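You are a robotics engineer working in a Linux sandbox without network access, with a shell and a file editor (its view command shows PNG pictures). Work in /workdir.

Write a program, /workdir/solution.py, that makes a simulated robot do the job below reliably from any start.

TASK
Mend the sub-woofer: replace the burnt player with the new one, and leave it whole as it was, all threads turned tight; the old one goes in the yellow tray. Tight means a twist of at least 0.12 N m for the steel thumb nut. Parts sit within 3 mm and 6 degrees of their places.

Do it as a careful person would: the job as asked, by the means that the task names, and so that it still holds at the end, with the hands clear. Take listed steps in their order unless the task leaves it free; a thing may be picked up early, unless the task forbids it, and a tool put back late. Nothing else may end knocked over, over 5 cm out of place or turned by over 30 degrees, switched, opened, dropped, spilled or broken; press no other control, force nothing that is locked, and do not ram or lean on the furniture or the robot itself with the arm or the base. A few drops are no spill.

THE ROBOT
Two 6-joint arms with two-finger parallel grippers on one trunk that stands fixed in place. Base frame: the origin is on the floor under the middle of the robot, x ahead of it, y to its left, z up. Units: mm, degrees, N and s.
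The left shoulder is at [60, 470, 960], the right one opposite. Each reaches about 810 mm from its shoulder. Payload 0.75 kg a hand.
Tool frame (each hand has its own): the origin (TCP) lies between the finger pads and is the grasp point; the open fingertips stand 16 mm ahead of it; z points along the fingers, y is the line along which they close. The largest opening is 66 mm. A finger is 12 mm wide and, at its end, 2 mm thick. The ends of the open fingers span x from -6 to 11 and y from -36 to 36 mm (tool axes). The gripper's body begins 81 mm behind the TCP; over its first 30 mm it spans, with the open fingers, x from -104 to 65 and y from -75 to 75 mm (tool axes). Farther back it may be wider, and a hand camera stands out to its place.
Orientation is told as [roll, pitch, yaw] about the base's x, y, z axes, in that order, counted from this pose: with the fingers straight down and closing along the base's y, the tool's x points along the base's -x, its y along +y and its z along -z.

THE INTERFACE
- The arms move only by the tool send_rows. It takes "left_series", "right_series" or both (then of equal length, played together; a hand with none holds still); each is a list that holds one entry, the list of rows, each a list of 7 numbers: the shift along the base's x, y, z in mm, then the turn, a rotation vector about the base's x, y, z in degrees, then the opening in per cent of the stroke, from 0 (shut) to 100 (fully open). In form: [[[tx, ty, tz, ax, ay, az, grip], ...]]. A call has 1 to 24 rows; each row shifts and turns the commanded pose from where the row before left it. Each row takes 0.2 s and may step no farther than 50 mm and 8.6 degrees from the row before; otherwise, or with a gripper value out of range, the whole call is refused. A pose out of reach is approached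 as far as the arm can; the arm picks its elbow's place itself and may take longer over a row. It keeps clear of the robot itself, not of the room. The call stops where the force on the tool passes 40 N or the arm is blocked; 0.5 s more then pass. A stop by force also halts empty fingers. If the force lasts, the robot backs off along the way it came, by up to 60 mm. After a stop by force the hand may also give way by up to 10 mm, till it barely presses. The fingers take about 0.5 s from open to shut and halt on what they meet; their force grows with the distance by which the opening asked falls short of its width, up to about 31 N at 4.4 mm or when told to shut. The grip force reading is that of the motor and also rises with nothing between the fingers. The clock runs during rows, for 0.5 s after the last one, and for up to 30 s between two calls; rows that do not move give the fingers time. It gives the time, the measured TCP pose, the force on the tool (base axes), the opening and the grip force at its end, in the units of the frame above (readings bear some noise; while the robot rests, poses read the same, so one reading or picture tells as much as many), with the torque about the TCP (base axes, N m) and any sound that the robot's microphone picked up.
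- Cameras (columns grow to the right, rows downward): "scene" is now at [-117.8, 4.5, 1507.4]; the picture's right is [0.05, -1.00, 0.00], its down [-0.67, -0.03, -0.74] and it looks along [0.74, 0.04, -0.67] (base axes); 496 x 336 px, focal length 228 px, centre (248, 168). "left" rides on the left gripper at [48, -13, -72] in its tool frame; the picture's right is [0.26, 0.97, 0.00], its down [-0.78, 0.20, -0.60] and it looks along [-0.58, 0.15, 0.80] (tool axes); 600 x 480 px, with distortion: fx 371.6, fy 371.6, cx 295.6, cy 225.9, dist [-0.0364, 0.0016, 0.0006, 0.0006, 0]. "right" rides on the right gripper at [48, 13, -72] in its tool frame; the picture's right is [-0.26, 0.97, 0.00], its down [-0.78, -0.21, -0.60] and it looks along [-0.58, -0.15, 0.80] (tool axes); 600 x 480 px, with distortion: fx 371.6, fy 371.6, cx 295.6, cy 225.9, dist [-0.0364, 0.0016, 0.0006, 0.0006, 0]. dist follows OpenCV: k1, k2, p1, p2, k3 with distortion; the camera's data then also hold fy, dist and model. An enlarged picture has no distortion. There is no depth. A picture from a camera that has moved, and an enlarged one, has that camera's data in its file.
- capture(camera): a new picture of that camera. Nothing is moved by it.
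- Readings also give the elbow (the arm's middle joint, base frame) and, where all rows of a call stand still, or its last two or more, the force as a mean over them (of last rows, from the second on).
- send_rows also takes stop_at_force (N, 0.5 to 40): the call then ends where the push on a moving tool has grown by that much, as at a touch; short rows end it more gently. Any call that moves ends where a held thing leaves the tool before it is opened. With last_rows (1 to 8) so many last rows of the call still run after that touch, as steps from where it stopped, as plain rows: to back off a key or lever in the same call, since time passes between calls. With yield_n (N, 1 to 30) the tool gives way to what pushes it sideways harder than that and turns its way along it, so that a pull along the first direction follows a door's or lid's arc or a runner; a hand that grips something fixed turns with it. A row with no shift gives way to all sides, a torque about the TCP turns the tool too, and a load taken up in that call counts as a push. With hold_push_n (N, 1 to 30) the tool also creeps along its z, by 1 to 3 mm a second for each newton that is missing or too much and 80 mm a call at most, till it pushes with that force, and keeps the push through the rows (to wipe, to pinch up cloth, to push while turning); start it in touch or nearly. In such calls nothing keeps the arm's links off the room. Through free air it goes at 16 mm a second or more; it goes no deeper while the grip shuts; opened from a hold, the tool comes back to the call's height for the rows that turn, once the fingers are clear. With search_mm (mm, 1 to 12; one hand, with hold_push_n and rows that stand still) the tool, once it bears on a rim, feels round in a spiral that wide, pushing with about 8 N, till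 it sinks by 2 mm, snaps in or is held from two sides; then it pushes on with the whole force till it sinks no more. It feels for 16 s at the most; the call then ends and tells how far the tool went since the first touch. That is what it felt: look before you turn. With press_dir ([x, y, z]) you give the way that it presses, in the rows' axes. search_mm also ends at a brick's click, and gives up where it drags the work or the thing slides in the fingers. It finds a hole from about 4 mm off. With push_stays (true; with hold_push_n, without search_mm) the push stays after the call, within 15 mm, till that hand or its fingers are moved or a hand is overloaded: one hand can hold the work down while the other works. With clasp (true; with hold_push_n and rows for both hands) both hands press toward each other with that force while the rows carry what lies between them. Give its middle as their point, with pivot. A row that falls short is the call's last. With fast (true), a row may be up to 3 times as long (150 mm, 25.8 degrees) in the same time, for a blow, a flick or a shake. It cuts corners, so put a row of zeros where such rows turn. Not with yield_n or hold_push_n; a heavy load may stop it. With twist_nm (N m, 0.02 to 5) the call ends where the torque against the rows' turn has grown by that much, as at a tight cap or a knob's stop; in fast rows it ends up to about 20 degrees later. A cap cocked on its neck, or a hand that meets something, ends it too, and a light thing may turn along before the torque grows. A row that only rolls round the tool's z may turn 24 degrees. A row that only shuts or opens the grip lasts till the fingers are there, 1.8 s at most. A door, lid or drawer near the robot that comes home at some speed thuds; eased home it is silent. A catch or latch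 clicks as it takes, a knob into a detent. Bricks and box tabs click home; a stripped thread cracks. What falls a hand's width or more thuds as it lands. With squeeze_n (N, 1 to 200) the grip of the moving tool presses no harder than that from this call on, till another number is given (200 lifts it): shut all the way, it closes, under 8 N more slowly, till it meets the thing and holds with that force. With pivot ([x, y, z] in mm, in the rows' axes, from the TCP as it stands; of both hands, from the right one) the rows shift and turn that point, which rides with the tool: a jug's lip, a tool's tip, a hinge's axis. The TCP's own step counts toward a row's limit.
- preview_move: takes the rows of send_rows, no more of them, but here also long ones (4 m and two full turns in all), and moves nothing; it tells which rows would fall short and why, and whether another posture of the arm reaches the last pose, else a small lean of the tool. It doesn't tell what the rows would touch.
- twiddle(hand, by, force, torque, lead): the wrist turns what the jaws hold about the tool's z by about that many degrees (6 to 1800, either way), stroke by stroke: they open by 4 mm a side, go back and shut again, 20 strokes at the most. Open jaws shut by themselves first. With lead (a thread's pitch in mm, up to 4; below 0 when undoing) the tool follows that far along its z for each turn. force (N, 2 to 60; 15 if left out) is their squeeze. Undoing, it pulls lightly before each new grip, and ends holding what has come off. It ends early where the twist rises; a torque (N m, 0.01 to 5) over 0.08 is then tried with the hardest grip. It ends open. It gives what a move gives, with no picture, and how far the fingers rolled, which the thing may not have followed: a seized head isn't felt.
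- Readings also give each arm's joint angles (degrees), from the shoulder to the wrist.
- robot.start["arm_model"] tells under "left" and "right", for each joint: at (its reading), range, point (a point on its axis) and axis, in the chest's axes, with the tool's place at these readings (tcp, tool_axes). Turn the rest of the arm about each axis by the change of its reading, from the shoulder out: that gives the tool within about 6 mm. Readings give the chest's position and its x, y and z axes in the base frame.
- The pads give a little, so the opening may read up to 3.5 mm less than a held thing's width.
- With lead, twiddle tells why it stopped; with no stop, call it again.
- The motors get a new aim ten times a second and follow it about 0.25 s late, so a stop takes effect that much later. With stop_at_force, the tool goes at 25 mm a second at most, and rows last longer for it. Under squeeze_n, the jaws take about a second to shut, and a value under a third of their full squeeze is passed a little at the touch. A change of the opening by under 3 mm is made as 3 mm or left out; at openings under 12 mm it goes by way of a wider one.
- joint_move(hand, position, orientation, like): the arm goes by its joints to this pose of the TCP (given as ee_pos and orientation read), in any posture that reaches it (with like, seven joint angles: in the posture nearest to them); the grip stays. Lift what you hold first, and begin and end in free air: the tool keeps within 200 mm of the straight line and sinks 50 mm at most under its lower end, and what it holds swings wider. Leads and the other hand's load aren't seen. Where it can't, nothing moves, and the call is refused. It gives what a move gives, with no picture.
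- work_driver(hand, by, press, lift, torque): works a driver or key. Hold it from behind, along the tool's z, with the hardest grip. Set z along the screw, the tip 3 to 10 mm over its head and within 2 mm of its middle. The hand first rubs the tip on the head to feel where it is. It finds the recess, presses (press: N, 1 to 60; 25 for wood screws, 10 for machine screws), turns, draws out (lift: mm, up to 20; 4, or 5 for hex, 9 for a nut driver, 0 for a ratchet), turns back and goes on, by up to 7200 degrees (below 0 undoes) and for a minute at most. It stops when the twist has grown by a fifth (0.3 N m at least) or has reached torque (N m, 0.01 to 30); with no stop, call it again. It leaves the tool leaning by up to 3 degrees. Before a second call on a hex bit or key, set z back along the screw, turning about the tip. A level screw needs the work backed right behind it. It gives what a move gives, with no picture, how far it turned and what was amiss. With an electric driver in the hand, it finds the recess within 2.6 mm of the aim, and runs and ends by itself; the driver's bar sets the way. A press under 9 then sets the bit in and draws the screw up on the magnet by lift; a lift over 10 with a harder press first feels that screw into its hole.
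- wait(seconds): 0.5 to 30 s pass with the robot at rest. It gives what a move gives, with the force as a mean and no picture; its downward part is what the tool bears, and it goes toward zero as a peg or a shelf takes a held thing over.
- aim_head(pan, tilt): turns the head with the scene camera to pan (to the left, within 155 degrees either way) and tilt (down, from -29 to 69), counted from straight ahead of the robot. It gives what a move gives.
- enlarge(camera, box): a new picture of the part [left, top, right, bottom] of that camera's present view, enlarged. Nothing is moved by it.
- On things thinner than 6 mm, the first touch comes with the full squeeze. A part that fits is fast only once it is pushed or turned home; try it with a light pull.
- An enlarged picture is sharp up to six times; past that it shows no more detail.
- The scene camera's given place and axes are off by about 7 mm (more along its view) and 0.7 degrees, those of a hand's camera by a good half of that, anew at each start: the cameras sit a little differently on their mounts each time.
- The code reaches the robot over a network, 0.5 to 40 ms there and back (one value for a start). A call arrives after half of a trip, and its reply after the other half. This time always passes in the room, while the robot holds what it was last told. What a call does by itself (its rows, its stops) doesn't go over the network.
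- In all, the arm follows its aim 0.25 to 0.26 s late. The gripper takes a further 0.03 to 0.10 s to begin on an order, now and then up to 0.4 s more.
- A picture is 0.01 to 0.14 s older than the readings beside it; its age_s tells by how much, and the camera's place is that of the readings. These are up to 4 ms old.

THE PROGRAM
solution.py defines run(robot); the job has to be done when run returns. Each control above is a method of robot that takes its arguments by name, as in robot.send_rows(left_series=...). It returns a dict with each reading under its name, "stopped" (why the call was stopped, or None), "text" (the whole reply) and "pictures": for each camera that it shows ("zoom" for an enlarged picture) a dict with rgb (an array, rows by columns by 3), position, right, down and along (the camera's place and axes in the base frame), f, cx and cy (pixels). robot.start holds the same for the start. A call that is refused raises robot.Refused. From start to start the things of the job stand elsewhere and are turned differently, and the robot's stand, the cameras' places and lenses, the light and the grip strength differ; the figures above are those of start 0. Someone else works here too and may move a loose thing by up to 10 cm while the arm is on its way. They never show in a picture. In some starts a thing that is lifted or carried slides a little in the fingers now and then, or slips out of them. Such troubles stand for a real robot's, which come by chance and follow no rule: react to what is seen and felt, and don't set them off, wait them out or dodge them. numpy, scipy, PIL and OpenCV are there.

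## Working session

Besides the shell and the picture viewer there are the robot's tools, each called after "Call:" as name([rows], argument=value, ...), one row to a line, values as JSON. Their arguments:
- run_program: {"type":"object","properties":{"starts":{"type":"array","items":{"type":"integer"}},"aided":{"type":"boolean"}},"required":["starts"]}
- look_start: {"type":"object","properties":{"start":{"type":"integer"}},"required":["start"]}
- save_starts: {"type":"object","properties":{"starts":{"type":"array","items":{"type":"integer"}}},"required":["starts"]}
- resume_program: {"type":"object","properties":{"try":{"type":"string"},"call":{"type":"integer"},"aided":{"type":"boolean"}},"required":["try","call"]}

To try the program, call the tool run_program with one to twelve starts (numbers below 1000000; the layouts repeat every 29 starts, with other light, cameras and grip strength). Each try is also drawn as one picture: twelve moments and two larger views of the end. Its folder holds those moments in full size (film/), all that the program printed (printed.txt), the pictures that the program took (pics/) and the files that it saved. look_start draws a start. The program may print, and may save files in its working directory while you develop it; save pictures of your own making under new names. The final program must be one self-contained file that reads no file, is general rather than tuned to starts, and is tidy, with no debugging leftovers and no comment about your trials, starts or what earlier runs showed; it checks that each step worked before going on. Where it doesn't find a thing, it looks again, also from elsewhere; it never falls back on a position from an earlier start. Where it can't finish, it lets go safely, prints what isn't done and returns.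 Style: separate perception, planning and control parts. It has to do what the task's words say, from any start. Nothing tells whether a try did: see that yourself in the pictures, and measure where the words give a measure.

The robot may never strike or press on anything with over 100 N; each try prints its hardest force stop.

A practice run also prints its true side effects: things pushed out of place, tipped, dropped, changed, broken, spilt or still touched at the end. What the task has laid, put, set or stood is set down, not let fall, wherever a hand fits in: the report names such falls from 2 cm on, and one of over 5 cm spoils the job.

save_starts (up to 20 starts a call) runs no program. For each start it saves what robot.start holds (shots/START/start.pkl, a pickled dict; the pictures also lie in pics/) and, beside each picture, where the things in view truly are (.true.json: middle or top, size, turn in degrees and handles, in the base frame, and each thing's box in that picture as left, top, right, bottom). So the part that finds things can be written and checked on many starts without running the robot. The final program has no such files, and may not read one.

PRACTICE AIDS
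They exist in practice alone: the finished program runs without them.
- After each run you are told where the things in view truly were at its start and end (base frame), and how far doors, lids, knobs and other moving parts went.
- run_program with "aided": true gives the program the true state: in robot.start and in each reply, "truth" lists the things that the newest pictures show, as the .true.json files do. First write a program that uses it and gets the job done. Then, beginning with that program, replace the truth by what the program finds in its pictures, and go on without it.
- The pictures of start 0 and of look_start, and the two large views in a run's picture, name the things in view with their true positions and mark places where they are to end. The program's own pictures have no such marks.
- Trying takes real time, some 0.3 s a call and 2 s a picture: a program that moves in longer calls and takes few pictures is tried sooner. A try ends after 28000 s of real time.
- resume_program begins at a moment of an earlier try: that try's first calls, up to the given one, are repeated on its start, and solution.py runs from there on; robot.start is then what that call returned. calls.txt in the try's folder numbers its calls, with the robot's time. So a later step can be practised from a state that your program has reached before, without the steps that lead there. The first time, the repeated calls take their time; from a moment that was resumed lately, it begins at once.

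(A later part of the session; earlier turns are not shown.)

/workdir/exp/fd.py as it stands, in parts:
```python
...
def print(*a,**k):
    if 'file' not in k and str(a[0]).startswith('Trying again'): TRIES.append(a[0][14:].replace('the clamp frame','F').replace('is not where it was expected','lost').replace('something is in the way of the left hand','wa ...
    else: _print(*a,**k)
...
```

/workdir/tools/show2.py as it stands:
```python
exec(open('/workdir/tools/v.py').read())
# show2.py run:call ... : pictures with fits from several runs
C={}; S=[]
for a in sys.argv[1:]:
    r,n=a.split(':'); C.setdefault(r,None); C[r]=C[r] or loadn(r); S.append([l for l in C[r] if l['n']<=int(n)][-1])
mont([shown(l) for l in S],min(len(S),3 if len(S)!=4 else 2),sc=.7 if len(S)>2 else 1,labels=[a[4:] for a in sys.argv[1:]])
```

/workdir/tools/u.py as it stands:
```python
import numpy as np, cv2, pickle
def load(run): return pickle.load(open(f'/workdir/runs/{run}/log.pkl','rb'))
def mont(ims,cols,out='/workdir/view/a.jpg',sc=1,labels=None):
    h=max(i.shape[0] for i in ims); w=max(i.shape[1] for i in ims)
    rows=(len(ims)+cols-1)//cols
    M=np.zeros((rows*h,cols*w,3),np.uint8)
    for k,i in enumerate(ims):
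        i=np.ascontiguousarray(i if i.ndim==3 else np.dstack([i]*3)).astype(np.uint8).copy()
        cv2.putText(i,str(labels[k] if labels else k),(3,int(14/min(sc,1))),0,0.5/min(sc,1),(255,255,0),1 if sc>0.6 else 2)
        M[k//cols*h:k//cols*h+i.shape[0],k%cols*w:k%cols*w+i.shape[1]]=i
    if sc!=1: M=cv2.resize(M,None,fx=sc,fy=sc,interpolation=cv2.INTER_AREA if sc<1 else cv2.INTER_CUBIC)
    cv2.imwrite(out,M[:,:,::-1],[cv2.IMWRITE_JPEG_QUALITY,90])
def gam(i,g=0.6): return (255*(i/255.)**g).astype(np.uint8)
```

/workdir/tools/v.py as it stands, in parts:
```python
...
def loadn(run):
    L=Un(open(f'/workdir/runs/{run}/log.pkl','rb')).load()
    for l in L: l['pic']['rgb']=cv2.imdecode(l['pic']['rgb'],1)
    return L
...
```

Call:
run_program(starts=[3220,3222,3223,3226,3227,3231,3232,3233,3236,3237,3240,3243], aided=true)

```text
start 3220: the program crashed; ended at 2121 s after 1382 calls; force stops 0; side effects: sub cabinet was pushed out of place; picture: runs/073_start3220/film.png
truly, at the start (base frame, mm): new player middle [567.0, -189.0, 756.0], turned 73.0 degrees; clamp frame middle [415.0, -88.0, 861.0], turned -90.0 degrees; sub-woofer face panel middle [445.0, -50.0, 870.0], turned -90.0 degrees; black control knob middle [369.0, -12.0, 890.0], turned -90.0 degrees; black control knob middle [405.0, -12.0, 890.0], turned -90.0 degrees; black control knob middle [441.0, -12.0, 890.0], turned -90.0 degrees; burnt player middle [415.0, -88.0, 866.0], turned -90.0 degrees; yellow tray top [404.0, -205.0, 744.0], turned 178.0 degrees; small sub-woofer middle [445.0, -50.0, 817.0], turned -90.0 degrees; yellow tray middle [404.0, -205.0, 751.0], turned 178.0 degrees; rear right speaker middle [525.0, 325.0, 792.0], turned -90.0 degrees
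truly, at the end (base frame, mm): new player middle [329.0, -3.0, 866.0], turned -83.0 degrees; clamp frame middle [329.0, -3.0, 862.0], turned -83.0 degrees; steel thumb nut middle [276.0, -9.0, 870.0], turned 111.0 degrees; steel thumb nut middle [381.0, 3.0, 870.0], turned -135.0 degrees; sub-woofer face panel middle [354.0, 243.0, 760.0], turned -168.0 degrees; black control knob middle [534.0, 185.0, 747.0], turned -93.0 degrees; black control knob middle [497.0, 181.0, 747.0], turned -81.0 degrees; black control knob middle [467.0, 202.0, 747.0], turned -61.0 degrees; burnt player middle [401.0, -206.0, 760.0], turned -91.0 degrees; yellow tray top [404.0, -205.0, 744.0], turned 178.0 degrees; small sub-woofer middle [354.0, 38.0, 817.0], turned -83.0 degrees; yellow tray middle [404.0, -205.0, 751.0], turned 178.0 degrees; rear right speaker middle [525.0, 325.0, 792.0], turned -90.0 degrees; sub-woofer leaflet middle [716.0, 114.0, 873.0], turned -101.0 degrees
288 s5 ** DROP at 119
Trying again: the face panel is not where it was expected.
295 s5 ** found [  9. 235.  15.] 180 true ([4.0, 237.0, 18.0], 177)
297 s5 ** righting False left L 0 [355. 245.] -90
314 s5 ** found [ 25. 208.  17.] 180 true ([21.0, 212.0, 18.0], 177)
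Trying again: the face panel still lies on its face.
318 s5 ** righting True left L 33 [355. 245.] -75
355 s5 ** found [ 26. 201.  20.] 0 true ([22.0, 204.0, 20.0], 0)
Trying again: the clamp frame is not where it was expected.
673 s11 ** found [ 157. -300.    0.] 0 true ([153.0, -298.0, 1.0], 0)
Tightened thumb nut 2 to 0.15 N m.
Tightened thumb nut 1 to 0.23 N m.
Tightened thumb nut 2 to 0.23 N m.
Trying again: no way was found to move the face panel.
Trying again: no way was found to move the face panel.
Trying again: no way was found to move the face panel.
Trying again: no way was found to move the face panel.
Trying again: no way was found to move the face panel.
Trying again: no way was found to move the face panel.
Trying again: no way was found to move the face panel.
Trying again: no way was found to move the face panel.
Trying again: no way was found to move the face panel.
<run_path>.NoRoom: no way was found to move the face panel

dev

start 3222: the program crashed; ended at 2341 s after 1502 calls; force stops 0; side effects: none; picture: runs/073_start3222/film.png
truly, at the start (base frame, mm): new player middle [504.0, 4.0, 756.0], turned -113.0 degrees; clamp frame middle [365.0, 112.0, 861.0], turned -90.0 degrees; sub-woofer face panel middle [395.0, 150.0, 870.0], turned -90.0 degrees; black control knob middle [319.0, 188.0, 890.0], turned -90.0 degrees; black control knob middle [355.0, 188.0, 890.0], turned -90.0 degrees; black control knob middle [391.0, 188.0, 890.0], turned -90.0 degrees; burnt player middle [365.0, 112.0, 866.0], turned -90.0 degrees; yellow tray top [325.0, -16.0, 744.0], turned -100.0 degrees; small sub-woofer middle [395.0, 150.0, 817.0], turned -90.0 degrees; yellow tray middle [325.0, -16.0, 751.0], turned -100.0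 degrees; rear right speaker middle [475.0, 525.0, 792.0], turned -90.0 degrees; sub-woofer leaflet middle [702.0, 342.0, 873.0], turned -89.0 degrees
truly, at the end (base frame, mm): new player middle [369.0, 108.0, 866.0], turned -89.0 degrees; clamp frame middle [368.0, 109.0, 861.0], turned -89.0 degrees; sub-woofer face panel middle [398.0, 146.0, 870.0], turned -89.0 degrees; black control knob middle [322.0, 183.0, 890.0], turned -89.0 degrees; black control knob middle [358.0, 184.0, 890.0], turned -90.0 degrees; black control knob middle [394.0, 184.0, 890.0], turned -95.0 degrees; burnt player middle [322.0, -19.0, 760.0], turned 170.0 degrees; yellow tray top [325.0, -16.0, 744.0], turned -100.0 degrees; rear right speaker middle [475.0, 525.0, 792.0], turned -90.0 degrees; front right speaker middle [475.0, 620.0, 792.0], turned -90.0 degrees; small sub-woofer middle [398.0, 146.0, 817.0], turned -89.0 degrees; yellow audio lead middle [282.0, 703.0, 742.0]
317 s5 ** DROP at 104
Trying again: the face panel is not where it was expected.
324 s5 ** found [-14. 227.  16.] 175 true ([-7.0, 226.0, 22.0], 174)
326 s5 ** righting False left E 20 [370. 305.] 0
366 s5 ** found [-12. 156.  14.] 180 true ([-7.0, 156.0, 18.0], 177)
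Trying again: the face panel still lies on its face.
370 s5 ** righting True left E 40 [370. 365.] 180
410 s5 ** found [-20. 211.  19.] 0 true ([-13.0, 211.0, 20.0], 0)
Tightened thumb nut 2 to 0.20 N m.
Tightened thumb nut 1 to 0.22 N m.
Tightened thumb nut 2 to 0.25 N m.
1234 s16 ** DROP at 74
Trying again: the face panel is not where it was expected.
1248 s16 ** found [-19. 237.  15.] 177 true ([-11.0, 234.0, 15.0], 177)
1250 s16 ** righting False left L 20 [355. 335.] -30
Trying again: a move fell short.
1257 s16 ** righting False left E 20 [400. 335.] 150
1297 s16 ** found [  3. 205.  16.] 180 true ([13.0, 203.0, 15.0], 177)
Trying again: the face panel still lies on its face.
1301 s16 ** righting True left E 47 [355. 350.] 165
1338 s16 ** found [-40. 213.  19.] 0 true ([-30.0, 212.0, 17.0], 0)
1502 sx END
dev

start 3223: the program crashed; ended at 2333 s after 1524 calls; force stops 0; side effects: none; picture: runs/073_start3223/film.png
truly, at the start (base frame, mm): new player middle [510.0, -63.0, 756.0], turned -149.0 degrees; sub-woofer face panel middle [495.0, 100.0, 870.0], turned -90.0 degrees; black control knob middle [419.0, 138.0, 890.0], turned -90.0 degrees; black control knob middle [455.0, 138.0, 890.0], turned -90.0 degrees; black control knob middle [491.0, 138.0, 890.0], turned -90.0 degrees; burnt player middle [465.0, 62.0, 866.0], turned -90.0 degrees; yellow tray top [320.0, -114.0, 744.0], turned -87.0 degrees; yellow tray middle [320.0, -114.0, 751.0], turned -87.0 degrees; small sub-woofer middle [495.0, 100.0, 817.0], turned -90.0 degrees
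truly, at the end (base frame, mm): new player middle [466.0, 71.0, 866.0], turned -93.0 degrees; clamp frame middle [466.0, 72.0, 861.0], turned -93.0 degrees; steel thumb nut middle [519.0, 68.0, 870.0], turned 142.0 degrees; sub-woofer face panel middle [498.0, 107.0, 870.0], turned -93.0 degrees; black control knob middle [425.0, 149.0, 890.0], turned -94.0 degrees; black control knob middle [461.0, 147.0, 890.0], turned -62.0 degrees; black control knob middle [497.0, 145.0, 890.0], turned -114.0 degrees; burnt player middle [315.0, -116.0, 760.0], turned -177.0 degrees; yellow tray top [320.0, -114.0, 744.0], turned -87.0 degrees; yellow audio lead middle [383.0, 652.0, 742.0]; rear right speaker middle [575.0, 475.0, 792.0], turned -90.0 degrees
238 s5 ** DROP at 104
Trying again: the face panel is not where it was expected.
245 s5 ** found [ 40. 235.  18.] 175 true ([41.0, 233.0, 20.0], 174)
276 s5 ** aside knob 2 [300. -20.]
Trying again: no way was found to move the overturned face panel.
281 s5 ** righting False left L 20 [370. 305.] 0
323 s5 ** found [-39. 155.  14.] 180 true ([-39.0, 155.0, 16.0], 177)
Trying again: the face panel still lies on its face.
327 s5 ** righting True left L 40 [505. 335.] 150
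364 s5 ** found [111. 183.  20.] 0 true ([114.0, 182.0, 18.0], 0)
Trying again: the clamp frame does not go into its place.
Tightened thumb nut 2 to 0.19 N m.
Tightened thumb nut 1 to 0.28 N m.
Tightened thumb nut 2 to 0.27 N m.
1234 s16 ** DROP at 120
Trying again: the face panel is not where it was expected.
1242 s16 ** found [ 65. 224.  23.] 175 true ([69.0, 222.0, 17.0], 174)
1244 s16 ** righting False left L 20 [385. 320.] -90
1281 s16 ** found [-36. 201.  15.] 180 true ([-32.0, 201.0, 13.0], 177)
Trying again: the face panel still lies on its face.
1285 s16 ** righting True left L 40 [505. 335.] -30
1324 s16 ** found [ 95. 203.  19.] 0 true ([101.0, 201.0, 15.0], 0)
1524 sx END
dev

start 3226: the program crashed; ended at 2138 s after 1334 calls; force stops 0; side effects: none; picture: runs/073_start3226/film.png
truly, at the start (base frame, mm): new player middle [362.0, -96.0, 756.0], turned -117.0 degrees; clamp frame middle [365.0, 112.0, 861.0], turned -90.0 degrees; sub-woofer face panel middle [395.0, 150.0, 870.0], turned -90.0 degrees; black control knob middle [319.0, 188.0, 890.0], turned -90.0 degrees; black control knob middle [355.0, 188.0, 890.0], turned -90.0 degrees; black control knob middle [391.0, 188.0, 890.0], turned -90.0 degrees; burnt player middle [365.0, 112.0, 866.0], turned -90.0 degrees; yellow tray top [332.0, 7.0, 744.0], turned -9.0 degrees; small sub-woofer middle [395.0, 150.0, 817.0], turned -90.0 degrees; yellow tray middle [332.0, 7.0, 751.0], turned -9.0 degrees; rear right speaker middle [475.0, 525.0, 792.0], turned -90.0 degrees; sub-woofer leaflet middle [684.0, 343.0, 873.0], turned -86.0 degrees
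truly, at the end (base frame, mm): new player middle [371.0, 102.0, 866.0], turned -89.0 degrees; clamp frame middle [371.0, 103.0, 861.0], turned -89.0 degrees; steel thumb nut middle [318.0, 101.0, 870.0], turned -44.0 degrees; steel thumb nut middle [424.0, 103.0, 870.0], turned -131.0 degrees; sub-woofer face panel middle [400.0, 140.0, 870.0], turned -89.0 degrees; black control knob middle [324.0, 177.0, 890.0], turned -88.0 degrees; black control knob middle [360.0, 178.0, 890.0], turned -90.0 degrees; black control knob middle [396.0, 178.0, 890.0], turned -91.0 degrees; burnt player middle [330.0, 3.0, 760.0], turned -69.0 degrees; yellow tray top [332.0, 7.0, 744.0], turned -9.0 degrees; rear right speaker middle [475.0, 525.0, 792.0], turned -90.0 degrees; front right speaker middle [475.0, 620.0, 792.0], turned -90.0 degrees; small sub-woofer middle [400.0, 140.0, 817.0], turned -89.0 degrees; yellow audio lead middle [282.0, 703.0, 742.0]
208 s5 ** DROP at 117
Trying again: the face panel is not where it was expected.
215 s5 ** found [-29. 227.  14.] 180 true ([-31.0, 224.0, 17.0], 177)
246 s5 ** aside knob 3 [260. -61.]
Trying again: no way was found to move the overturned face panel.
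284 s5 ** aside knob 1 [300. -64.]
Trying again: no way was found to move the overturned face panel.
290 s5 ** righting False left E 0 [445. 380.] 150
328 s5 ** found [ 51. 226.  18.] 177 true ([49.0, 222.0, 17.0], 177)
Trying again: the face panel still lies on its face.
332 s5 ** righting True left E 47 [430. 350.] 180
370 s5 ** found [ 31. 181.  20.] 0 true ([29.0, 177.0, 19.0], 0)
Tightened thumb nut 2 to 0.14 N m.
Tightened thumb nut 1 to 0.25 N m.
Tightened thumb nut 2 to 0.26 N m.
1126 s16 ** DROP at 102
Trying again: the face panel is not where it was expected.
1134 s16 ** found [ 65. 214.  17.] 180 true ([68.0, 207.0, 14.0], 177)
1136 s16 ** righting True left E 47 [430. 350.] 0
1177 s16 ** found [ 38. 190.  19.] 0 true ([41.0, 185.0, 16.0], 0)
1334 sx END
dev

start 3227: the program crashed; ended at 2142 s after 1384 calls; force stops 0; side effects: none; picture: runs/073_start3227/film.png
truly, at the start (base frame, mm): new player middle [544.0, -45.0, 756.0], turned 45.0 degrees; sub-woofer face panel middle [495.0, 100.0, 870.0], turned -90.0 degrees; black control knob middle [419.0, 138.0, 890.0], turned -90.0 degrees; black control knob middle [455.0, 138.0, 890.0], turned -90.0 degrees; black control knob middle [491.0, 138.0, 890.0], turned -90.0 degrees; burnt player middle [465.0, 62.0, 866.0], turned -90.0 degrees; yellow tray top [311.0, -96.0, 744.0], turned -96.0 degrees; small sub-woofer middle [495.0, 100.0, 817.0], turned -90.0 degrees; yellow tray middle [311.0, -96.0, 751.0], turned -96.0 degrees
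truly, at the end (base frame, mm): new player middle [462.0, 74.0, 866.0], turned -96.0 degrees; clamp frame middle [461.0, 74.0, 861.0], turned -96.0 degrees; sub-woofer face panel middle [496.0, 108.0, 870.0], turned -96.0 degrees; black control knob middle [425.0, 154.0, 890.0], turned -96.0 degrees; black control knob middle [461.0, 150.0, 890.0], turned -97.0 degrees; black control knob middle [496.0, 146.0, 890.0], turned -96.0 degrees; burnt player middle [312.0, -100.0, 760.0], turned 173.0 degrees; yellow tray top [311.0, -97.0, 744.0], turned -96.0 degrees; yellow audio lead middle [383.0, 652.0, 742.0]; rear right speaker middle [575.0, 477.0, 792.0], turned -92.0 degrees
252 s5 ** DROP at 105
Trying again: the face panel is not where it was expected.
259 s5 ** found [-26. 229.  14.] 180 true ([-38.0, 229.0, 17.0], 177)
261 s5 ** righting True left E 40 [400. 395.] -135
301 s5 ** found [  1. 232.  19.] 0 true ([-10.0, 233.0, 19.0], 0)
Tightened thumb nut 2 to 0.17 N m.
Tightened thumb nut 1 to 0.24 N m.
Tightened thumb nut 2 to 0.21 N m.
1144 s16 ** DROP at 92
Trying again: the face panel is not where it was expected.
1159 s16 ** found [ 35. 211.  16.] 176 true ([27.0, 211.0, 16.0], 176)
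1161 s16 ** righting True left E 40 [415. 380.] -135
1199 s16 ** found [ 12. 231.  18.] 0 true ([5.0, 232.0, 16.0], 0)
1384 sx END
dev

start 3231: the program crashed; ended at 577 s after 374 calls; force stops 0; side effects: none; picture: runs/073_start3231/film.png
truly, at the start (base frame, mm): new player middle [308.0, 212.0, 756.0], turned 142.0 degrees; clamp frame middle [365.0, 12.0, 861.0], turned -90.0 degrees; sub-woofer face panel middle [395.0, 50.0, 870.0], turned -90.0 degrees; black control knob middle [319.0, 88.0, 890.0], turned -90.0 degrees; black control knob middle [355.0, 88.0, 890.0], turned -90.0 degrees; black control knob middle [391.0, 88.0, 890.0], turned -90.0 degrees; burnt player middle [365.0, 12.0, 866.0], turned -90.0 degrees; yellow tray top [373.0, -155.0, 744.0], turned -142.0 degrees; small sub-woofer middle [395.0, 50.0, 817.0], turned -90.0 degrees; yellow tray middle [373.0, -155.0, 751.0], turned -142.0 degrees; rear right speaker middle [475.0, 425.0, 792.0], turned -90.0 degrees; sub-woofer leaflet middle [687.0, 248.0, 873.0], turned -95.0 degrees
truly, at the end (base frame, mm): new player middle [302.0, 455.0, 756.0], turned -113.0 degrees; clamp frame middle [330.0, 30.0, 861.0], turned -85.0 degrees; sub-woofer face panel middle [342.0, 326.0, 758.0], turned 82.0 degrees; black control knob middle [539.0, 239.0, 747.0], turned -151.0 degrees; black control knob middle [560.0, 299.0, 747.0], turned -61.0 degrees; black control knob middle [287.0, 428.0, 747.0], turned -146.0 degrees; burnt player middle [330.0, 30.0, 866.0], turned -85.0 degrees; yellow tray top [373.0, -155.0, 744.0], turned -142.0 degrees; rear right speaker middle [475.0, 426.0, 792.0], turned -91.0 degrees; front right speaker middle [475.0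, 520.0, 792.0], turned -90.0 degrees; small sub-woofer middle [356.0, 70.0, 817.0], turned -85.0 degrees; yellow audio lead middle [282.0, 603.0, 742.0]; red audio lead middle [355.0, 615.0, 743.0]; test player middle [475.0, 633.0, 777.0], turned -90.0 degrees; yellow jack plug middle [264.0, 714.0, 746.0], turned -178.0 degrees; yellow jack plug middle [300.0, 714.0, 746.0], turned -1.0 degrees
Trying again: the new player is not where it was expected.
277 s5 ** DROP at 93
Trying again: the face panel is not where it was expected.
284 s5 ** found [ 16. 255.  15.] 180 true ([13.0, 254.0, 17.0], 177)
313 s5 ** aside knob 2 [561. 299.]
Trying again: no way was found to move the overturned face panel.
345 s5 ** aside knob 1 [540. 239.]
Trying again: no way was found to move the overturned face panel.
Trying again: no way was found to move the overturned face panel.
Trying again: no way was found to move the overturned face panel.
Trying again: no way was found to move the overturned face panel.
Trying again: no way was found to move the overturned face panel.
Trying again: no way was found to move the overturned face panel.
Trying again: no way was found to move the overturned face panel.
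<run_path>.NoRoom: no way was found to move the overturned face panel

dev

start 3232: the program crashed; ended at 2489 s after 1574 calls; force stops 0; side effects: none; picture: runs/073_start3232/film.png
truly, at the start (base frame, mm): new player middle [313.0, 151.0, 756.0], turned 76.0 degrees; clamp frame middle [415.0, -38.0, 861.0], turned -90.0 degrees; sub-woofer face panel middle [445.0, 0.0, 870.0], turned -90.0 degrees; black control knob middle [369.0, 38.0, 890.0], turned -90.0 degrees; black control knob middle [405.0, 38.0, 890.0], turned -90.0 degrees; black control knob middle [441.0, 38.0, 890.0], turned -90.0 degrees; burnt player middle [415.0, -38.0, 866.0], turned -90.0 degrees; yellow tray top [355.0, -202.0, 744.0], turned 134.0 degrees; small sub-woofer middle [445.0, 0.0, 817.0], turned -90.0 degrees; yellow tray middle [355.0, -202.0, 751.0], turned 134.0 degrees; rear right speaker middle [525.0, 375.0, 792.0], turned -90.0 degrees; sub-woofer leaflet middle [728.0, 108.0, 873.0], turned -78.0 degrees
truly, at the end (base frame, mm): new player middle [416.0, -41.0, 866.0], turned -86.0 degrees; clamp frame middle [415.0, -42.0, 861.0], turned -86.0 degrees; sub-woofer face panel middle [443.0, -1.0, 870.0], turned -86.0 degrees; black control knob middle [364.0, 31.0, 890.0], turned -86.0 degrees; black control knob middle [400.0, 34.0, 890.0], turned -86.0 degrees; black control knob middle [436.0, 36.0, 890.0], turned -81.0 degrees; burnt player middle [354.0, -202.0, 760.0], turned -136.0 degrees; yellow tray top [355.0, -202.0, 744.0], turned 134.0 degrees; yellow audio lead middle [333.0, 552.0, 742.0]; red audio lead middle [405.0, 565.0, 743.0]; front right speaker middle [525.0, 470.0, 792.0], turned -90.0 degrees;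 rear right speaker middle [525.0, 375.0, 792.0], turned -90.0 degrees; yellow tray middle [355.0, -202.0, 751.0], turned 134.0 degrees; test player middle [525.0, 583.0, 777.0], turned -90.0 degrees
80 s1 ** aside new player [503. 258.]
292 s5 ** DROP at 124
Trying again: the face panel is not where it was expected.
303 s5 ** found [ 31. 110.  66.] 40 true ([34.0, 117.0, 77.0], 48)
Trying again: the face panel is not where it was expected.
311 s5 ** found [ 42. 116.  69.] 47 true ([34.0, 117.0, 77.0], 48)
Trying again: the face panel is not where it was expected.
325 s5 ** found [ 34. 119.  76.] 48 true ([34.0, 117.0, 77.0], 48)
Trying again: the clamp frame does not sit in its place.
Trying again: the place for the clamp frame is not free.
Tightened thumb nut 2 to 0.15 N m.
Tightened thumb nut 1 to 0.21 N m.
Tightened thumb nut 2 to 0.24 N m.
1289 s16 ** DROP at 93
Trying again: the face panel is not where it was expected.
1303 s16 ** found [ 25. 228.  19.] 175 true ([26.0, 224.0, 22.0], 177)
1305 s16 ** righting True left L 40 [340. 305.] -75
1340 s16 ** found [ 19. 241.  18.] 0 true ([23.0, 238.0, 19.0], 0)
Trying again: the knob 1 is not where it was expected.
1574 sx END
dev

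start 3233: the program crashed; ended at 2028 s after 1346 calls; force stops 0; side effects: none; picture: runs/073_start3233/film.png
truly, at the start (base frame, mm): new player middle [524.0, -43.0, 756.0], turned -144.0 degrees; sub-woofer face panel middle [545.0, 150.0, 870.0], turned -90.0 degrees; black control knob middle [469.0, 188.0, 890.0], turned -90.0 degrees; black control knob middle [505.0, 188.0, 890.0], turned -90.0 degrees; black control knob middle [541.0, 188.0, 890.0], turned -90.0 degrees; burnt player middle [515.0, 112.0, 866.0], turned -90.0 degrees; yellow tray top [382.0, -22.0, 744.0], turned 85.0 degrees; yellow tray middle [382.0, -22.0, 751.0], turned 85.0 degrees; small sub-woofer middle [545.0, 150.0, 817.0], turned -90.0 degrees; rear right speaker middle [625.0, 525.0, 792.0], turned -90.0 degrees; sub-woofer leaflet middle [783.0, 235.0, 873.0], turned -95.0 degrees
truly, at the end (base frame, mm): new player middle [518.0, 110.0, 866.0], turned -87.0 degrees; clamp frame middle [517.0, 111.0, 861.0], turned -87.0 degrees; sub-woofer face panel middle [545.0, 150.0, 870.0], turned -87.0 degrees; black control knob middle [467.0, 183.0, 890.0], turned -86.0 degrees; black control knob middle [503.0, 185.0, 890.0], turned -96.0 degrees; black control knob middle [539.0, 187.0, 890.0], turned -91.0 degrees; burnt player middle [377.0, -24.0, 760.0], turned 174.0 degrees; yellow tray top [382.0, -22.0, 744.0], turned 85.0 degrees
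282 s5 ** DROP at 87
Trying again: the face panel is not where it was expected.
289 s5 ** found [ 33. 232.  19.] 174 true ([40.0, 228.0, 23.0], 176)
291 s5 ** righting False left L 20 [475. 410.] 45
328 s5 ** found [ 39. 212.  15.] 180 true ([47.0, 208.0, 18.0], 177)
Trying again: the face panel still lies on its face.
332 s5 ** righting True left E 47 [460. 410.] -165
371 s5 ** found [ 21. 200.  20.] 0 true ([29.0, 197.0, 20.0], 0)
Tightened thumb nut 2 to 0.21 N m.
Tightened thumb nut 1 to 0.22 N m.
Tightened thumb nut 2 to 0.25 N m.
1132 s16 ** DROP at 84
Trying again: the face panel is not where it was expected.
1140 s16 ** found [ 45. 154.  26.] 5 true ([55.0, 150.0, 17.0], 0)
1346 sx END
dev

start 3236: the program crashed; ended at 2267 s after 1513 calls; force stops 0; side effects: none; picture: runs/073_start3236/film.png
truly, at the start (base frame, mm): new player middle [301.0, 18.0, 756.0], turned -92.0 degrees; clamp frame middle [365.0, 112.0, 861.0], turned -90.0 degrees; sub-woofer face panel middle [395.0, 150.0, 870.0], turned -90.0 degrees; black control knob middle [319.0, 188.0, 890.0], turned -90.0 degrees; black control knob middle [355.0, 188.0, 890.0], turned -90.0 degrees; black control knob middle [391.0, 188.0, 890.0], turned -90.0 degrees; burnt player middle [365.0, 112.0, 866.0], turned -90.0 degrees; yellow tray top [361.0, -67.0, 744.0], turned 3.0 degrees; yellow tray middle [361.0, -67.0, 751.0], turned 3.0 degrees; small sub-woofer middle [395.0, 150.0, 817.0], turned -90.0 degrees
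truly, at the end (base frame, mm): new player middle [371.0, 98.0, 866.0], turned -89.0 degrees; clamp frame middle [371.0, 98.0, 861.0], turned -89.0 degrees; steel thumb nut middle [318.0, 97.0, 870.0], turned -69.0 degrees; steel thumb nut middle [424.0, 98.0, 870.0], turned 166.0 degrees; sub-woofer face panel middle [429.0, 381.0, 758.0], turned 61.0 degrees; black control knob middle [538.0, 315.0, 747.0], turned -148.0 degrees; black control knob middle [322.0, 470.0, 747.0], turned -151.0 degrees; black control knob middle [307.0, 498.0, 747.0], turned -120.0 degrees; burnt player middle [359.0, -68.0, 760.0], turned -103.0 degrees; yellow tray top [361.0, -67.0, 744.0], turned 3.0 degrees; rear right speaker middle [475.0, 525.0, 792.0], turned -90.0 degrees; small sub-woofer middle [401.0, 136.0, 817.0], turned -89.0 degrees; front right speaker middle [475.0, 620.0, 792.0], turned -90.0 degrees; sub-woofer leaflet middle [682.0, 285.0, 873.0], turned -82.0 degrees; yellow audio lead middle [282.0, 703.0, 742.0]; red audio lead middle [355.0, 715.0, 743.0]
Trying again: stopped in row 1 (left hand): the held thing left the tool; the commanded pose is now the measured one.
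233 s5 ** DROP at 103
Trying again: the face panel is not where it was expected.
240 s5 ** found [ -5. 213.  14.] 180 true ([-9.0, 213.0, 17.0], 177)
242 s5 ** righting False left E 0 [415. 365.] 150
281 s5 ** found [ 18. 211.  16.] 177 true ([15.0, 212.0, 17.0], 177)
Trying again: the face panel still lies on its face.
285 s5 ** righting True left E 47 [400. 350.] 180
324 s5 ** found [ -0. 188.  20.] 0 true ([-2.0, 187.0, 19.0], 0)
Tightened thumb nut 2 to 0.17 N m.
Tightened thumb nut 1 to 0.21 N m.
Tightened thumb nut 2 to 0.22 N m.
1139 s16 ** DROP at 79
Trying again: the face panel is not where it was expected.
1153 s16 ** found [ 51. 237.  18.] 175 true ([51.0, 237.0, 17.0], 176)
1155 s16 ** righting False left L 0 [430. 380.] -30
1198 s16 ** found [ 30. 243.  15.] 177 true ([31.0, 244.0, 15.0], 177)
Trying again: the face panel still lies on its face.
1202 s16 ** righting False left L 0 [430. 380.] -30
1238 s16 ** found [ 32. 242.  16.] 177 true ([32.0, 242.0, 15.0], 177)
Trying again: the face panel still lies on its face.
1242 s16 ** righting False left L 20 [430. 380.] -30
1278 s16 ** found [ 32. 241.  15.] 177 true ([33.0, 241.0, 15.0], 177)
Trying again: the face panel still lies on its face.
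1282 s16 ** righting False left L 0 [430. 380.] -30
1320 s16 ** found [ 32. 242.  16.] 177 true ([32.0, 242.0, 15.0], 177)
Trying again: the face panel still lies on its face.
1324 s16 ** righting False left L 0 [430. 380.] -30
1362 s16 ** found [ 32. 241.  15.] 177 true ([33.0, 242.0, 15.0], 177)
Trying again: the face panel still lies on its face.
1366 s16 ** righting False left L 20 [430. 380.] -30
1383 s16 ** found [ 20. 242.  15.] 180 true ([20.0, 243.0, 15.0], 177)
Trying again: the face panel still lies on its face.
1387 s16 ** righting False left L 20 [430. 380.] -30
1427 s16 ** found [ 38. 247.  15.] 177 true ([38.0, 247.0, 15.0], 177)
Trying again: the face panel still lies on its face.
1431 s16 ** righting False left L 20 [430. 380.] -30
1470 s16 ** found [ 36. 241.  13.] 180 true ([36.0, 242.0, 15.0], 177)
Trying again: the face panel still lies on its face.
1474 s16 ** righting False left L 20 [430. 380.] -30
1513 s16 ** found [ 30. 243.  14.] 180 true ([31.0, 244.0, 15.0], 177)
<run_path>.Mishap: the face panel still lies on its face

dev

start 3237: the program crashed; ended at 2264 s after 1428 calls; force stops 0; side effects: none; picture: runs/073_start3237/film.png
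truly, at the start (base frame, mm): new player middle [550.0, -161.0, 756.0], turned -137.0 degrees; sub-woofer face panel middle [445.0, 0.0, 870.0], turned -90.0 degrees; black control knob middle [369.0, 38.0, 890.0], turned -90.0 degrees; black control knob middle [405.0, 38.0, 890.0], turned -90.0 degrees; black control knob middle [441.0, 38.0, 890.0], turned -90.0 degrees; burnt player middle [415.0, -38.0, 866.0], turned -90.0 degrees; yellow tray top [340.0, -204.0, 744.0], turned -88.0 degrees; small sub-woofer middle [445.0, 0.0, 817.0], turned -90.0 degrees; yellow tray middle [340.0, -204.0, 751.0], turned -88.0 degrees
truly, at the end (base frame, mm): new player middle [417.0, -42.0, 866.0], turned -86.0 degrees; clamp frame middle [416.0, -42.0, 861.0], turned -86.0 degrees; sub-woofer face panel middle [444.0, -3.0, 870.0], turned -86.0 degrees; black control knob middle [366.0, 31.0, 890.0], turned -87.0 degrees; black control knob middle [402.0, 33.0, 890.0], turned -86.0 degrees; black control knob middle [438.0, 35.0, 890.0], turned -89.0 degrees; burnt player middle [339.0, -204.0, 760.0], turned 3.0 degrees; yellow tray top [340.0, -204.0, 744.0], turned -88.0 degrees; yellow audio lead middle [333.0, 552.0, 742.0]; red audio lead middle [405.0, 565.0, 743.0]; front right speaker middle [525.0, 470.0, 792.0], turned -90.0 degrees; rear right speaker middle [525.0, 375.0, 792.0], turned -90.0 degrees; purple jack plug middle [280.0, 664.0, 746.0], turned -180.0 degrees; yellow tray middle [340.0, -204.0, 751.0], turned -88.0 degrees; yellow jack plug middle [315.0, 663.0, 746.0], turned -178.0 degrees; yellow jack plug middle [350.0, 663.0, 746.0], turned -1.0 degrees
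284 s5 ** DROP at 89
Trying again: the face panel is not where it was expected.
291 s5 ** found [ 38. 230.  15.] 180 true ([33.0, 232.0, 19.0], 177)
293 s5 ** righting True left L 33 [370. 335.] -60
Trying again: a move fell short.
301 s5 ** righting True left L 40 [370. 320.] 90
338 s5 ** found [ 43. 225.  20.] 0 true ([39.0, 227.0, 21.0], 0)
Tightened thumb nut 2 to 0.15 N m.
Tightened thumb nut 1 to 0.24 N m.
Tightened thumb nut 2 to 0.21 N m.
1159 s16 ** DROP at 90
Trying again: the face panel is not where it was expected.
1173 s16 ** found [-20. 245.  23.] 174 true ([-24.0, 246.0, 16.0], 177)
1175 s16 ** righting False left L 0 [370. 305.] -60
1213 s16 ** found [ 42. 241.  15.] 177 true ([40.0, 243.0, 16.0], 177)
Trying again: the face panel still lies on its face.
1217 s16 ** righting True left L 40 [370. 335.] 120
1251 s16 ** found [ 50. 271.  18.] 0 true ([49.0, 273.0, 18.0], 0)
1428 sx END
dev

start 3240: the program crashed; ended at 2202 s after 1384 calls; force stops 0; side effects: none; picture: runs/073_start3240/film.png
truly, at the start (base frame, mm): new player middle [483.0, -175.0, 756.0], turned -75.0 degrees; sub-woofer face panel middle [445.0, 0.0, 870.0], turned -90.0 degrees; black control knob middle [369.0, 38.0, 890.0], turned -90.0 degrees; black control knob middle [405.0, 38.0, 890.0], turned -90.0 degrees; black control knob middle [441.0, 38.0, 890.0], turned -90.0 degrees; burnt player middle [415.0, -38.0, 866.0], turned -90.0 degrees; yellow tray top [353.0, -197.0, 744.0], turned -102.0 degrees; small sub-woofer middle [445.0, 0.0, 817.0], turned -90.0 degrees; yellow tray middle [353.0, -197.0, 751.0], turned -102.0 degrees
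truly, at the end (base frame, mm): new player middle [416.0, -43.0, 866.0], turned -86.0 degrees; clamp frame middle [415.0, -43.0, 861.0], turned -86.0 degrees; sub-woofer face panel middle [444.0, -4.0, 870.0], turned -86.0 degrees; black control knob middle [365.0, 29.0, 890.0], turned -89.0 degrees; black control knob middle [401.0, 32.0, 890.0], turned -85.0 degrees; black control knob middle [437.0, 34.0, 890.0], turned -87.0 degrees; burnt player middle [358.0, -198.0, 760.0], turned -11.0 degrees; yellow tray top [353.0, -197.0, 744.0], turned -102.0 degrees; yellow audio lead middle [332.0, 553.0, 742.0]; red audio lead middle [405.0, 565.0, 743.0]; front right speaker middle [525.0, 470.0, 792.0], turned -90.0 degrees; rear right speaker middle [525.0, 375.0, 792.0], turned -90.0 degrees; yellow tray middle [353.0, -197.0, 751.0], turned -102.0 degrees; test player middle [525.0, 583.0, 777.0], turned -90.0 degrees
246 s5 ** DROP at 90
Trying again: the face panel is not where it was expected.
253 s5 ** found [ 32. 234.  14.] 180 true ([23.0, 236.0, 20.0], 177)
255 s5 ** righting False left L 0 [340. 275.] 105
293 s5 ** found [  3. 199.  19.] 174 true ([-1.0, 201.0, 20.0], 177)
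Trying again: the face panel still lies on its face.
297 s5 ** righting True left L 47 [340. 320.] 75
334 s5 ** found [ 11. 240.  20.] 0 true ([3.0, 243.0, 22.0], 0)
Tightened thumb nut 2 to 0.15 N m.
Tightened thumb nut 1 to 0.25 N m.
Tightened thumb nut 2 to 0.23 N m.
1145 s16 ** DROP at 121
Trying again: the face panel is not where it was expected.
1159 s16 ** found [ 53. 108.  69.] 51 true ([49.0, 109.0, 71.0], 51)
1384 sx END
dev

start 3243: the program crashed; ended at 2805 s after 1759 calls; force stops 0; side effects: none; picture: runs/073_start3243/film.png
truly, at the start (base frame, mm): new player middle [500.0, -54.0, 756.0], turned 34.0 degrees; clamp frame middle [365.0, 62.0, 861.0], turned -90.0 degrees; sub-woofer face panel middle [395.0, 100.0, 870.0], turned -90.0 degrees; black control knob middle [319.0, 138.0, 890.0], turned -90.0 degrees; black control knob middle [355.0, 138.0, 890.0], turned -90.0 degrees; black control knob middle [391.0, 138.0, 890.0], turned -90.0 degrees; burnt player middle [365.0, 62.0, 866.0], turned -90.0 degrees; yellow tray top [340.0, -92.0, 744.0], turned 93.0 degrees; yellow tray middle [340.0, -92.0, 751.0], turned 93.0 degrees; small sub-woofer middle [395.0, 100.0, 817.0], turned -90.0 degrees
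truly, at the end (base frame, mm): new player middle [367.0, 56.0, 866.0], turned -90.0 degrees; clamp frame middle [366.0, 56.0, 861.0], turned -90.0 degrees; steel thumb nut middle [314.0, 56.0, 870.0], turned -72.0 degrees; steel thumb nut middle [420.0, 55.0, 870.0], turned 103.0 degrees; sub-woofer face panel middle [397.0, 93.0, 870.0], turned -90.0 degrees; black control knob middle [321.0, 132.0, 890.0], turned -90.0 degrees; black control knob middle [357.0, 132.0, 890.0], turned -96.0 degrees; black control knob middle [393.0, 131.0, 890.0], turned -15.0 degrees; burnt player middle [336.0, -91.0, 760.0], turned -178.0 degrees; yellow tray top [340.0, -92.0, 744.0], turned 93.0 degrees; rear right speaker middle [475.0, 475.0, 792.0], turned -90.0 degrees; front right speaker middle [475.0, 570.0, 792.0], turned -90.0 degrees; yellow audio lead middle [283.0, 652.0, 742.0]; red audio lead middle [355.0, 665.0, 743.0]
knob 3 [260. -80.]
Trying again: no way was found to move the overturned face panel.
323 s5 ** righting False left E 0 [355. 335.] 120
361 s5 ** found [-25. 225.  17.] 177 true ([-23.0, 224.0, 17.0], 177)
Trying again: the face panel still lies on its face.
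365 s5 ** righting True left E 47 [370. 350.] -15
384 s5 ** found [-61. 188.  15.] 180 true ([-59.0, 188.0, 17.0], 177)
Trying again: the face panel still lies on its face.
388 s5 ** righting True left E 40 [370. 350.] 165
430 s5 ** found [-19. 231.  19.] 0 true ([-17.0, 230.0, 19.0], 0)
Trying again: the clamp frame is not where it was expected.
613 s8 ** found [ 61.   2. 118.] 0 true ([64.0, 1.0, 117.0], 0)
Trying again: the clamp frame is not where it was expected.
620 s8 ** found [ 61.   2. 118.] 0 true ([65.0, 1.0, 117.0], 0)
Trying again: the clamp frame is not where it was expected.
627 s8 ** found [ 61.   2. 118.] 0 true ([65.0, 1.0, 117.0], 0)
Trying again: the clamp frame is not where it was expected.
634 s8 ** found [ 60.   2. 118.] 0 true ([65.0, 1.0, 117.0], 0)
Trying again: the clamp frame is not where it was expected.
641 s8 ** found [ 61.   2. 118.] 0 true ([65.0, 1.0, 117.0], 0)
Trying again: the clamp frame is not where it was expected.
648 s8 ** found [ 61.   2. 118.] 0 true ([64.0, 1.0, 118.0], 0)
Trying again: the clamp frame is not where it was expected.
655 s8 ** found [ 61.   2. 118.] 0 true ([65.0, 1.0, 117.0], 0)
Trying again: the clamp frame is not where it was expected.
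662 s8 ** found [ 60.   2. 118.] 0 true ([65.0, 1.0, 118.0], 0)
Trying again: the clamp frame does not go into its place.
Trying again: the clamp frame is not where it was expected.
868 s11 ** found [ 62.  -2. 118.] 0 true ([66.0, -4.0, 117.0], 0)
Trying again: the clamp frame is not where it was expected.
875 s11 ** found [ 62.  -2. 118.] 0 true ([65.0, -3.0, 117.0], 0)
Trying again: the clamp frame is not where it was expected.
882 s11 ** found [ 63.  -1. 118.] 0 true ([65.0, -3.0, 117.0], 0)
Trying again: the clamp frame is not where it was expected.
889 s11 ** found [ 62.  -2. 118.] 0 true ([65.0, -4.0, 117.0], 0)
Trying again: the clamp frame is not where it was expected.
896 s11 ** found [ 62.  -2. 118.] 0 true ([66.0, -3.0, 117.0], 0)
Tightened thumb nut 2 to 0.13 N m.
Tightened thumb nut 1 to 0.23 N m.
Tightened thumb nut 2 to 0.16 N m.
1533 s16 ** DROP at 87
Trying again: the face panel is not where it was expected.
1551 s16 ** found [-27. 115.  70.] 51 true ([-23.0, 115.0, 69.0], 51)
1759 sx END
dev
```

```bash
cd /workdir && cp old/final_069.py solution.py; awk '$1>=596&&$1<=622' runs/073_start3243/full.txt | cut -c1-150; echo ...; awk '$1>=655&&$1<=672' runs/073_start3243/full.txt | cut -c1-150; python3 - <<'EOF'
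exec(open('/workdir/tools/v.py').read())
print([(l['n'],l['tag']) for l in loadn('073_start3243') if 600<l['n']<622 or 860<l['n']<878])
EOF
```

```text
 597 1071   pull (25, 16, 28) True Fmin -7.3 w 36.8
 600 1077   load m0.70 n220 [-0.   0.1  0.6  0.3 -0.7  0.1] w 36.8
 604 1083   sink left 4.2 xy [ 0.2 -0.1] F [ 4.3 -2.6 11.3]
 608 1086   see clamp frame 0.25 False
 608 1086   ** MISHAP the clamp frame is not where it was expected ['lay', 'set_down', 'confirm']
 613 1093   see clamp frame 0.84 [-1.3  1.7 -5.1  0.6] tilt [0. 0.] box [ 60.5   1.8 115.6]
 613 1093 ** found [ 61.   2. 118.] 0 true ([64.0, 1.0, 117.0], 0)
 615 1102   see clamp frame 0.12 False
 615 1102   ** MISHAP the clamp frame is not where it was expected ['pick', 'grasp', 'confirm']
 620 1109   see clamp frame 0.85 [ 0.3  0.3  0.2 -0.3] tilt [0. 0.] box [ 60.8   2.1 115.8]
 620 1109 ** found [ 61.   2. 118.] 0 true ([65.0, 1.0, 117.0], 0)
 620 1109   leg left stance [0. 0. 0.] lean 0 12.0 [450.4 111.4] 0 True
 622 1117   see clamp frame 0.31 False
 622 1117   ** MISHAP the clamp frame is not where it was expected ['pick', 'grasp', 'confirm']
...
 655 1186   see clamp frame 0.86 [ 0.1 -0.2  0.3 -0.5] tilt [0. 0.] box [ 60.8   2.1 115.8]
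 655 1186 ** found [ 61.   2. 118.] 0 true ([65.0, 1.0, 117.0], 0)
 655 1186   leg left stance [0. 0. 0.] lean 10 10.0 [450.3 111.1] 0 True
 657 1194   see clamp frame 0.31 False
 657 1194   ** MISHAP the clamp frame is not where it was expected ['pick', 'grasp', 'confirm']
 662 1201   see clamp frame 0.86 [-0.3 -0.3  0.3  0.1] tilt [0. 0.] box [ 60.5   1.8 116.1]
 662 1201 ** found [ 60.   2. 118.] 0 true ([65.0, 1.0, 118.0], 0)
 662 1201   leg left stance [0. 0. 0.] lean 10 46.0 [450.5 111.2] 0 True
 664 1209   see clamp frame 0.45 [-5.8  0.4 -0.3  0.2]
 669 1217   load m0.57 n148 [-2.5  0.  -0.4  0.4  0.5 -0.5] w 36.8
[(601, '8:left'), (608, '8:left'), (613, '8:left'), (615, '8:left'), (620, '8:left'), (863, '11:left'), (868, '11:left'), (870, '11:left'), (875, '11:left'), (877, '11:left')]
```

```bash
cd /workdir && python3 tools/show2.py 073_start3243:608 073_start3243:613 073_start3243:615 073_start3243:622 073_start3243:664 073_start3243:870; grep -c "clamp frame is not where" runs/06[6-9]*/full.txt runs/06[059]*/printed.txt runs/07[23]*/full.txt runs/05[356]*/full.txt 2>/dev/null | grep -v ":0" | grep -v "^runs/06[678]" | tr '\n' ' '
```

```text
runs/060_start2011/printed.txt:1 runs/060_start2025/printed.txt:1 runs/065_start4012/printed.txt:2 runs/065_start4022/printed.txt:1 runs/073_start3220/full.txt:1 runs/073_start3243/full.txt:13 runs/053_start85/full.txt:1 runs/053_start90/full.txt:1 
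```

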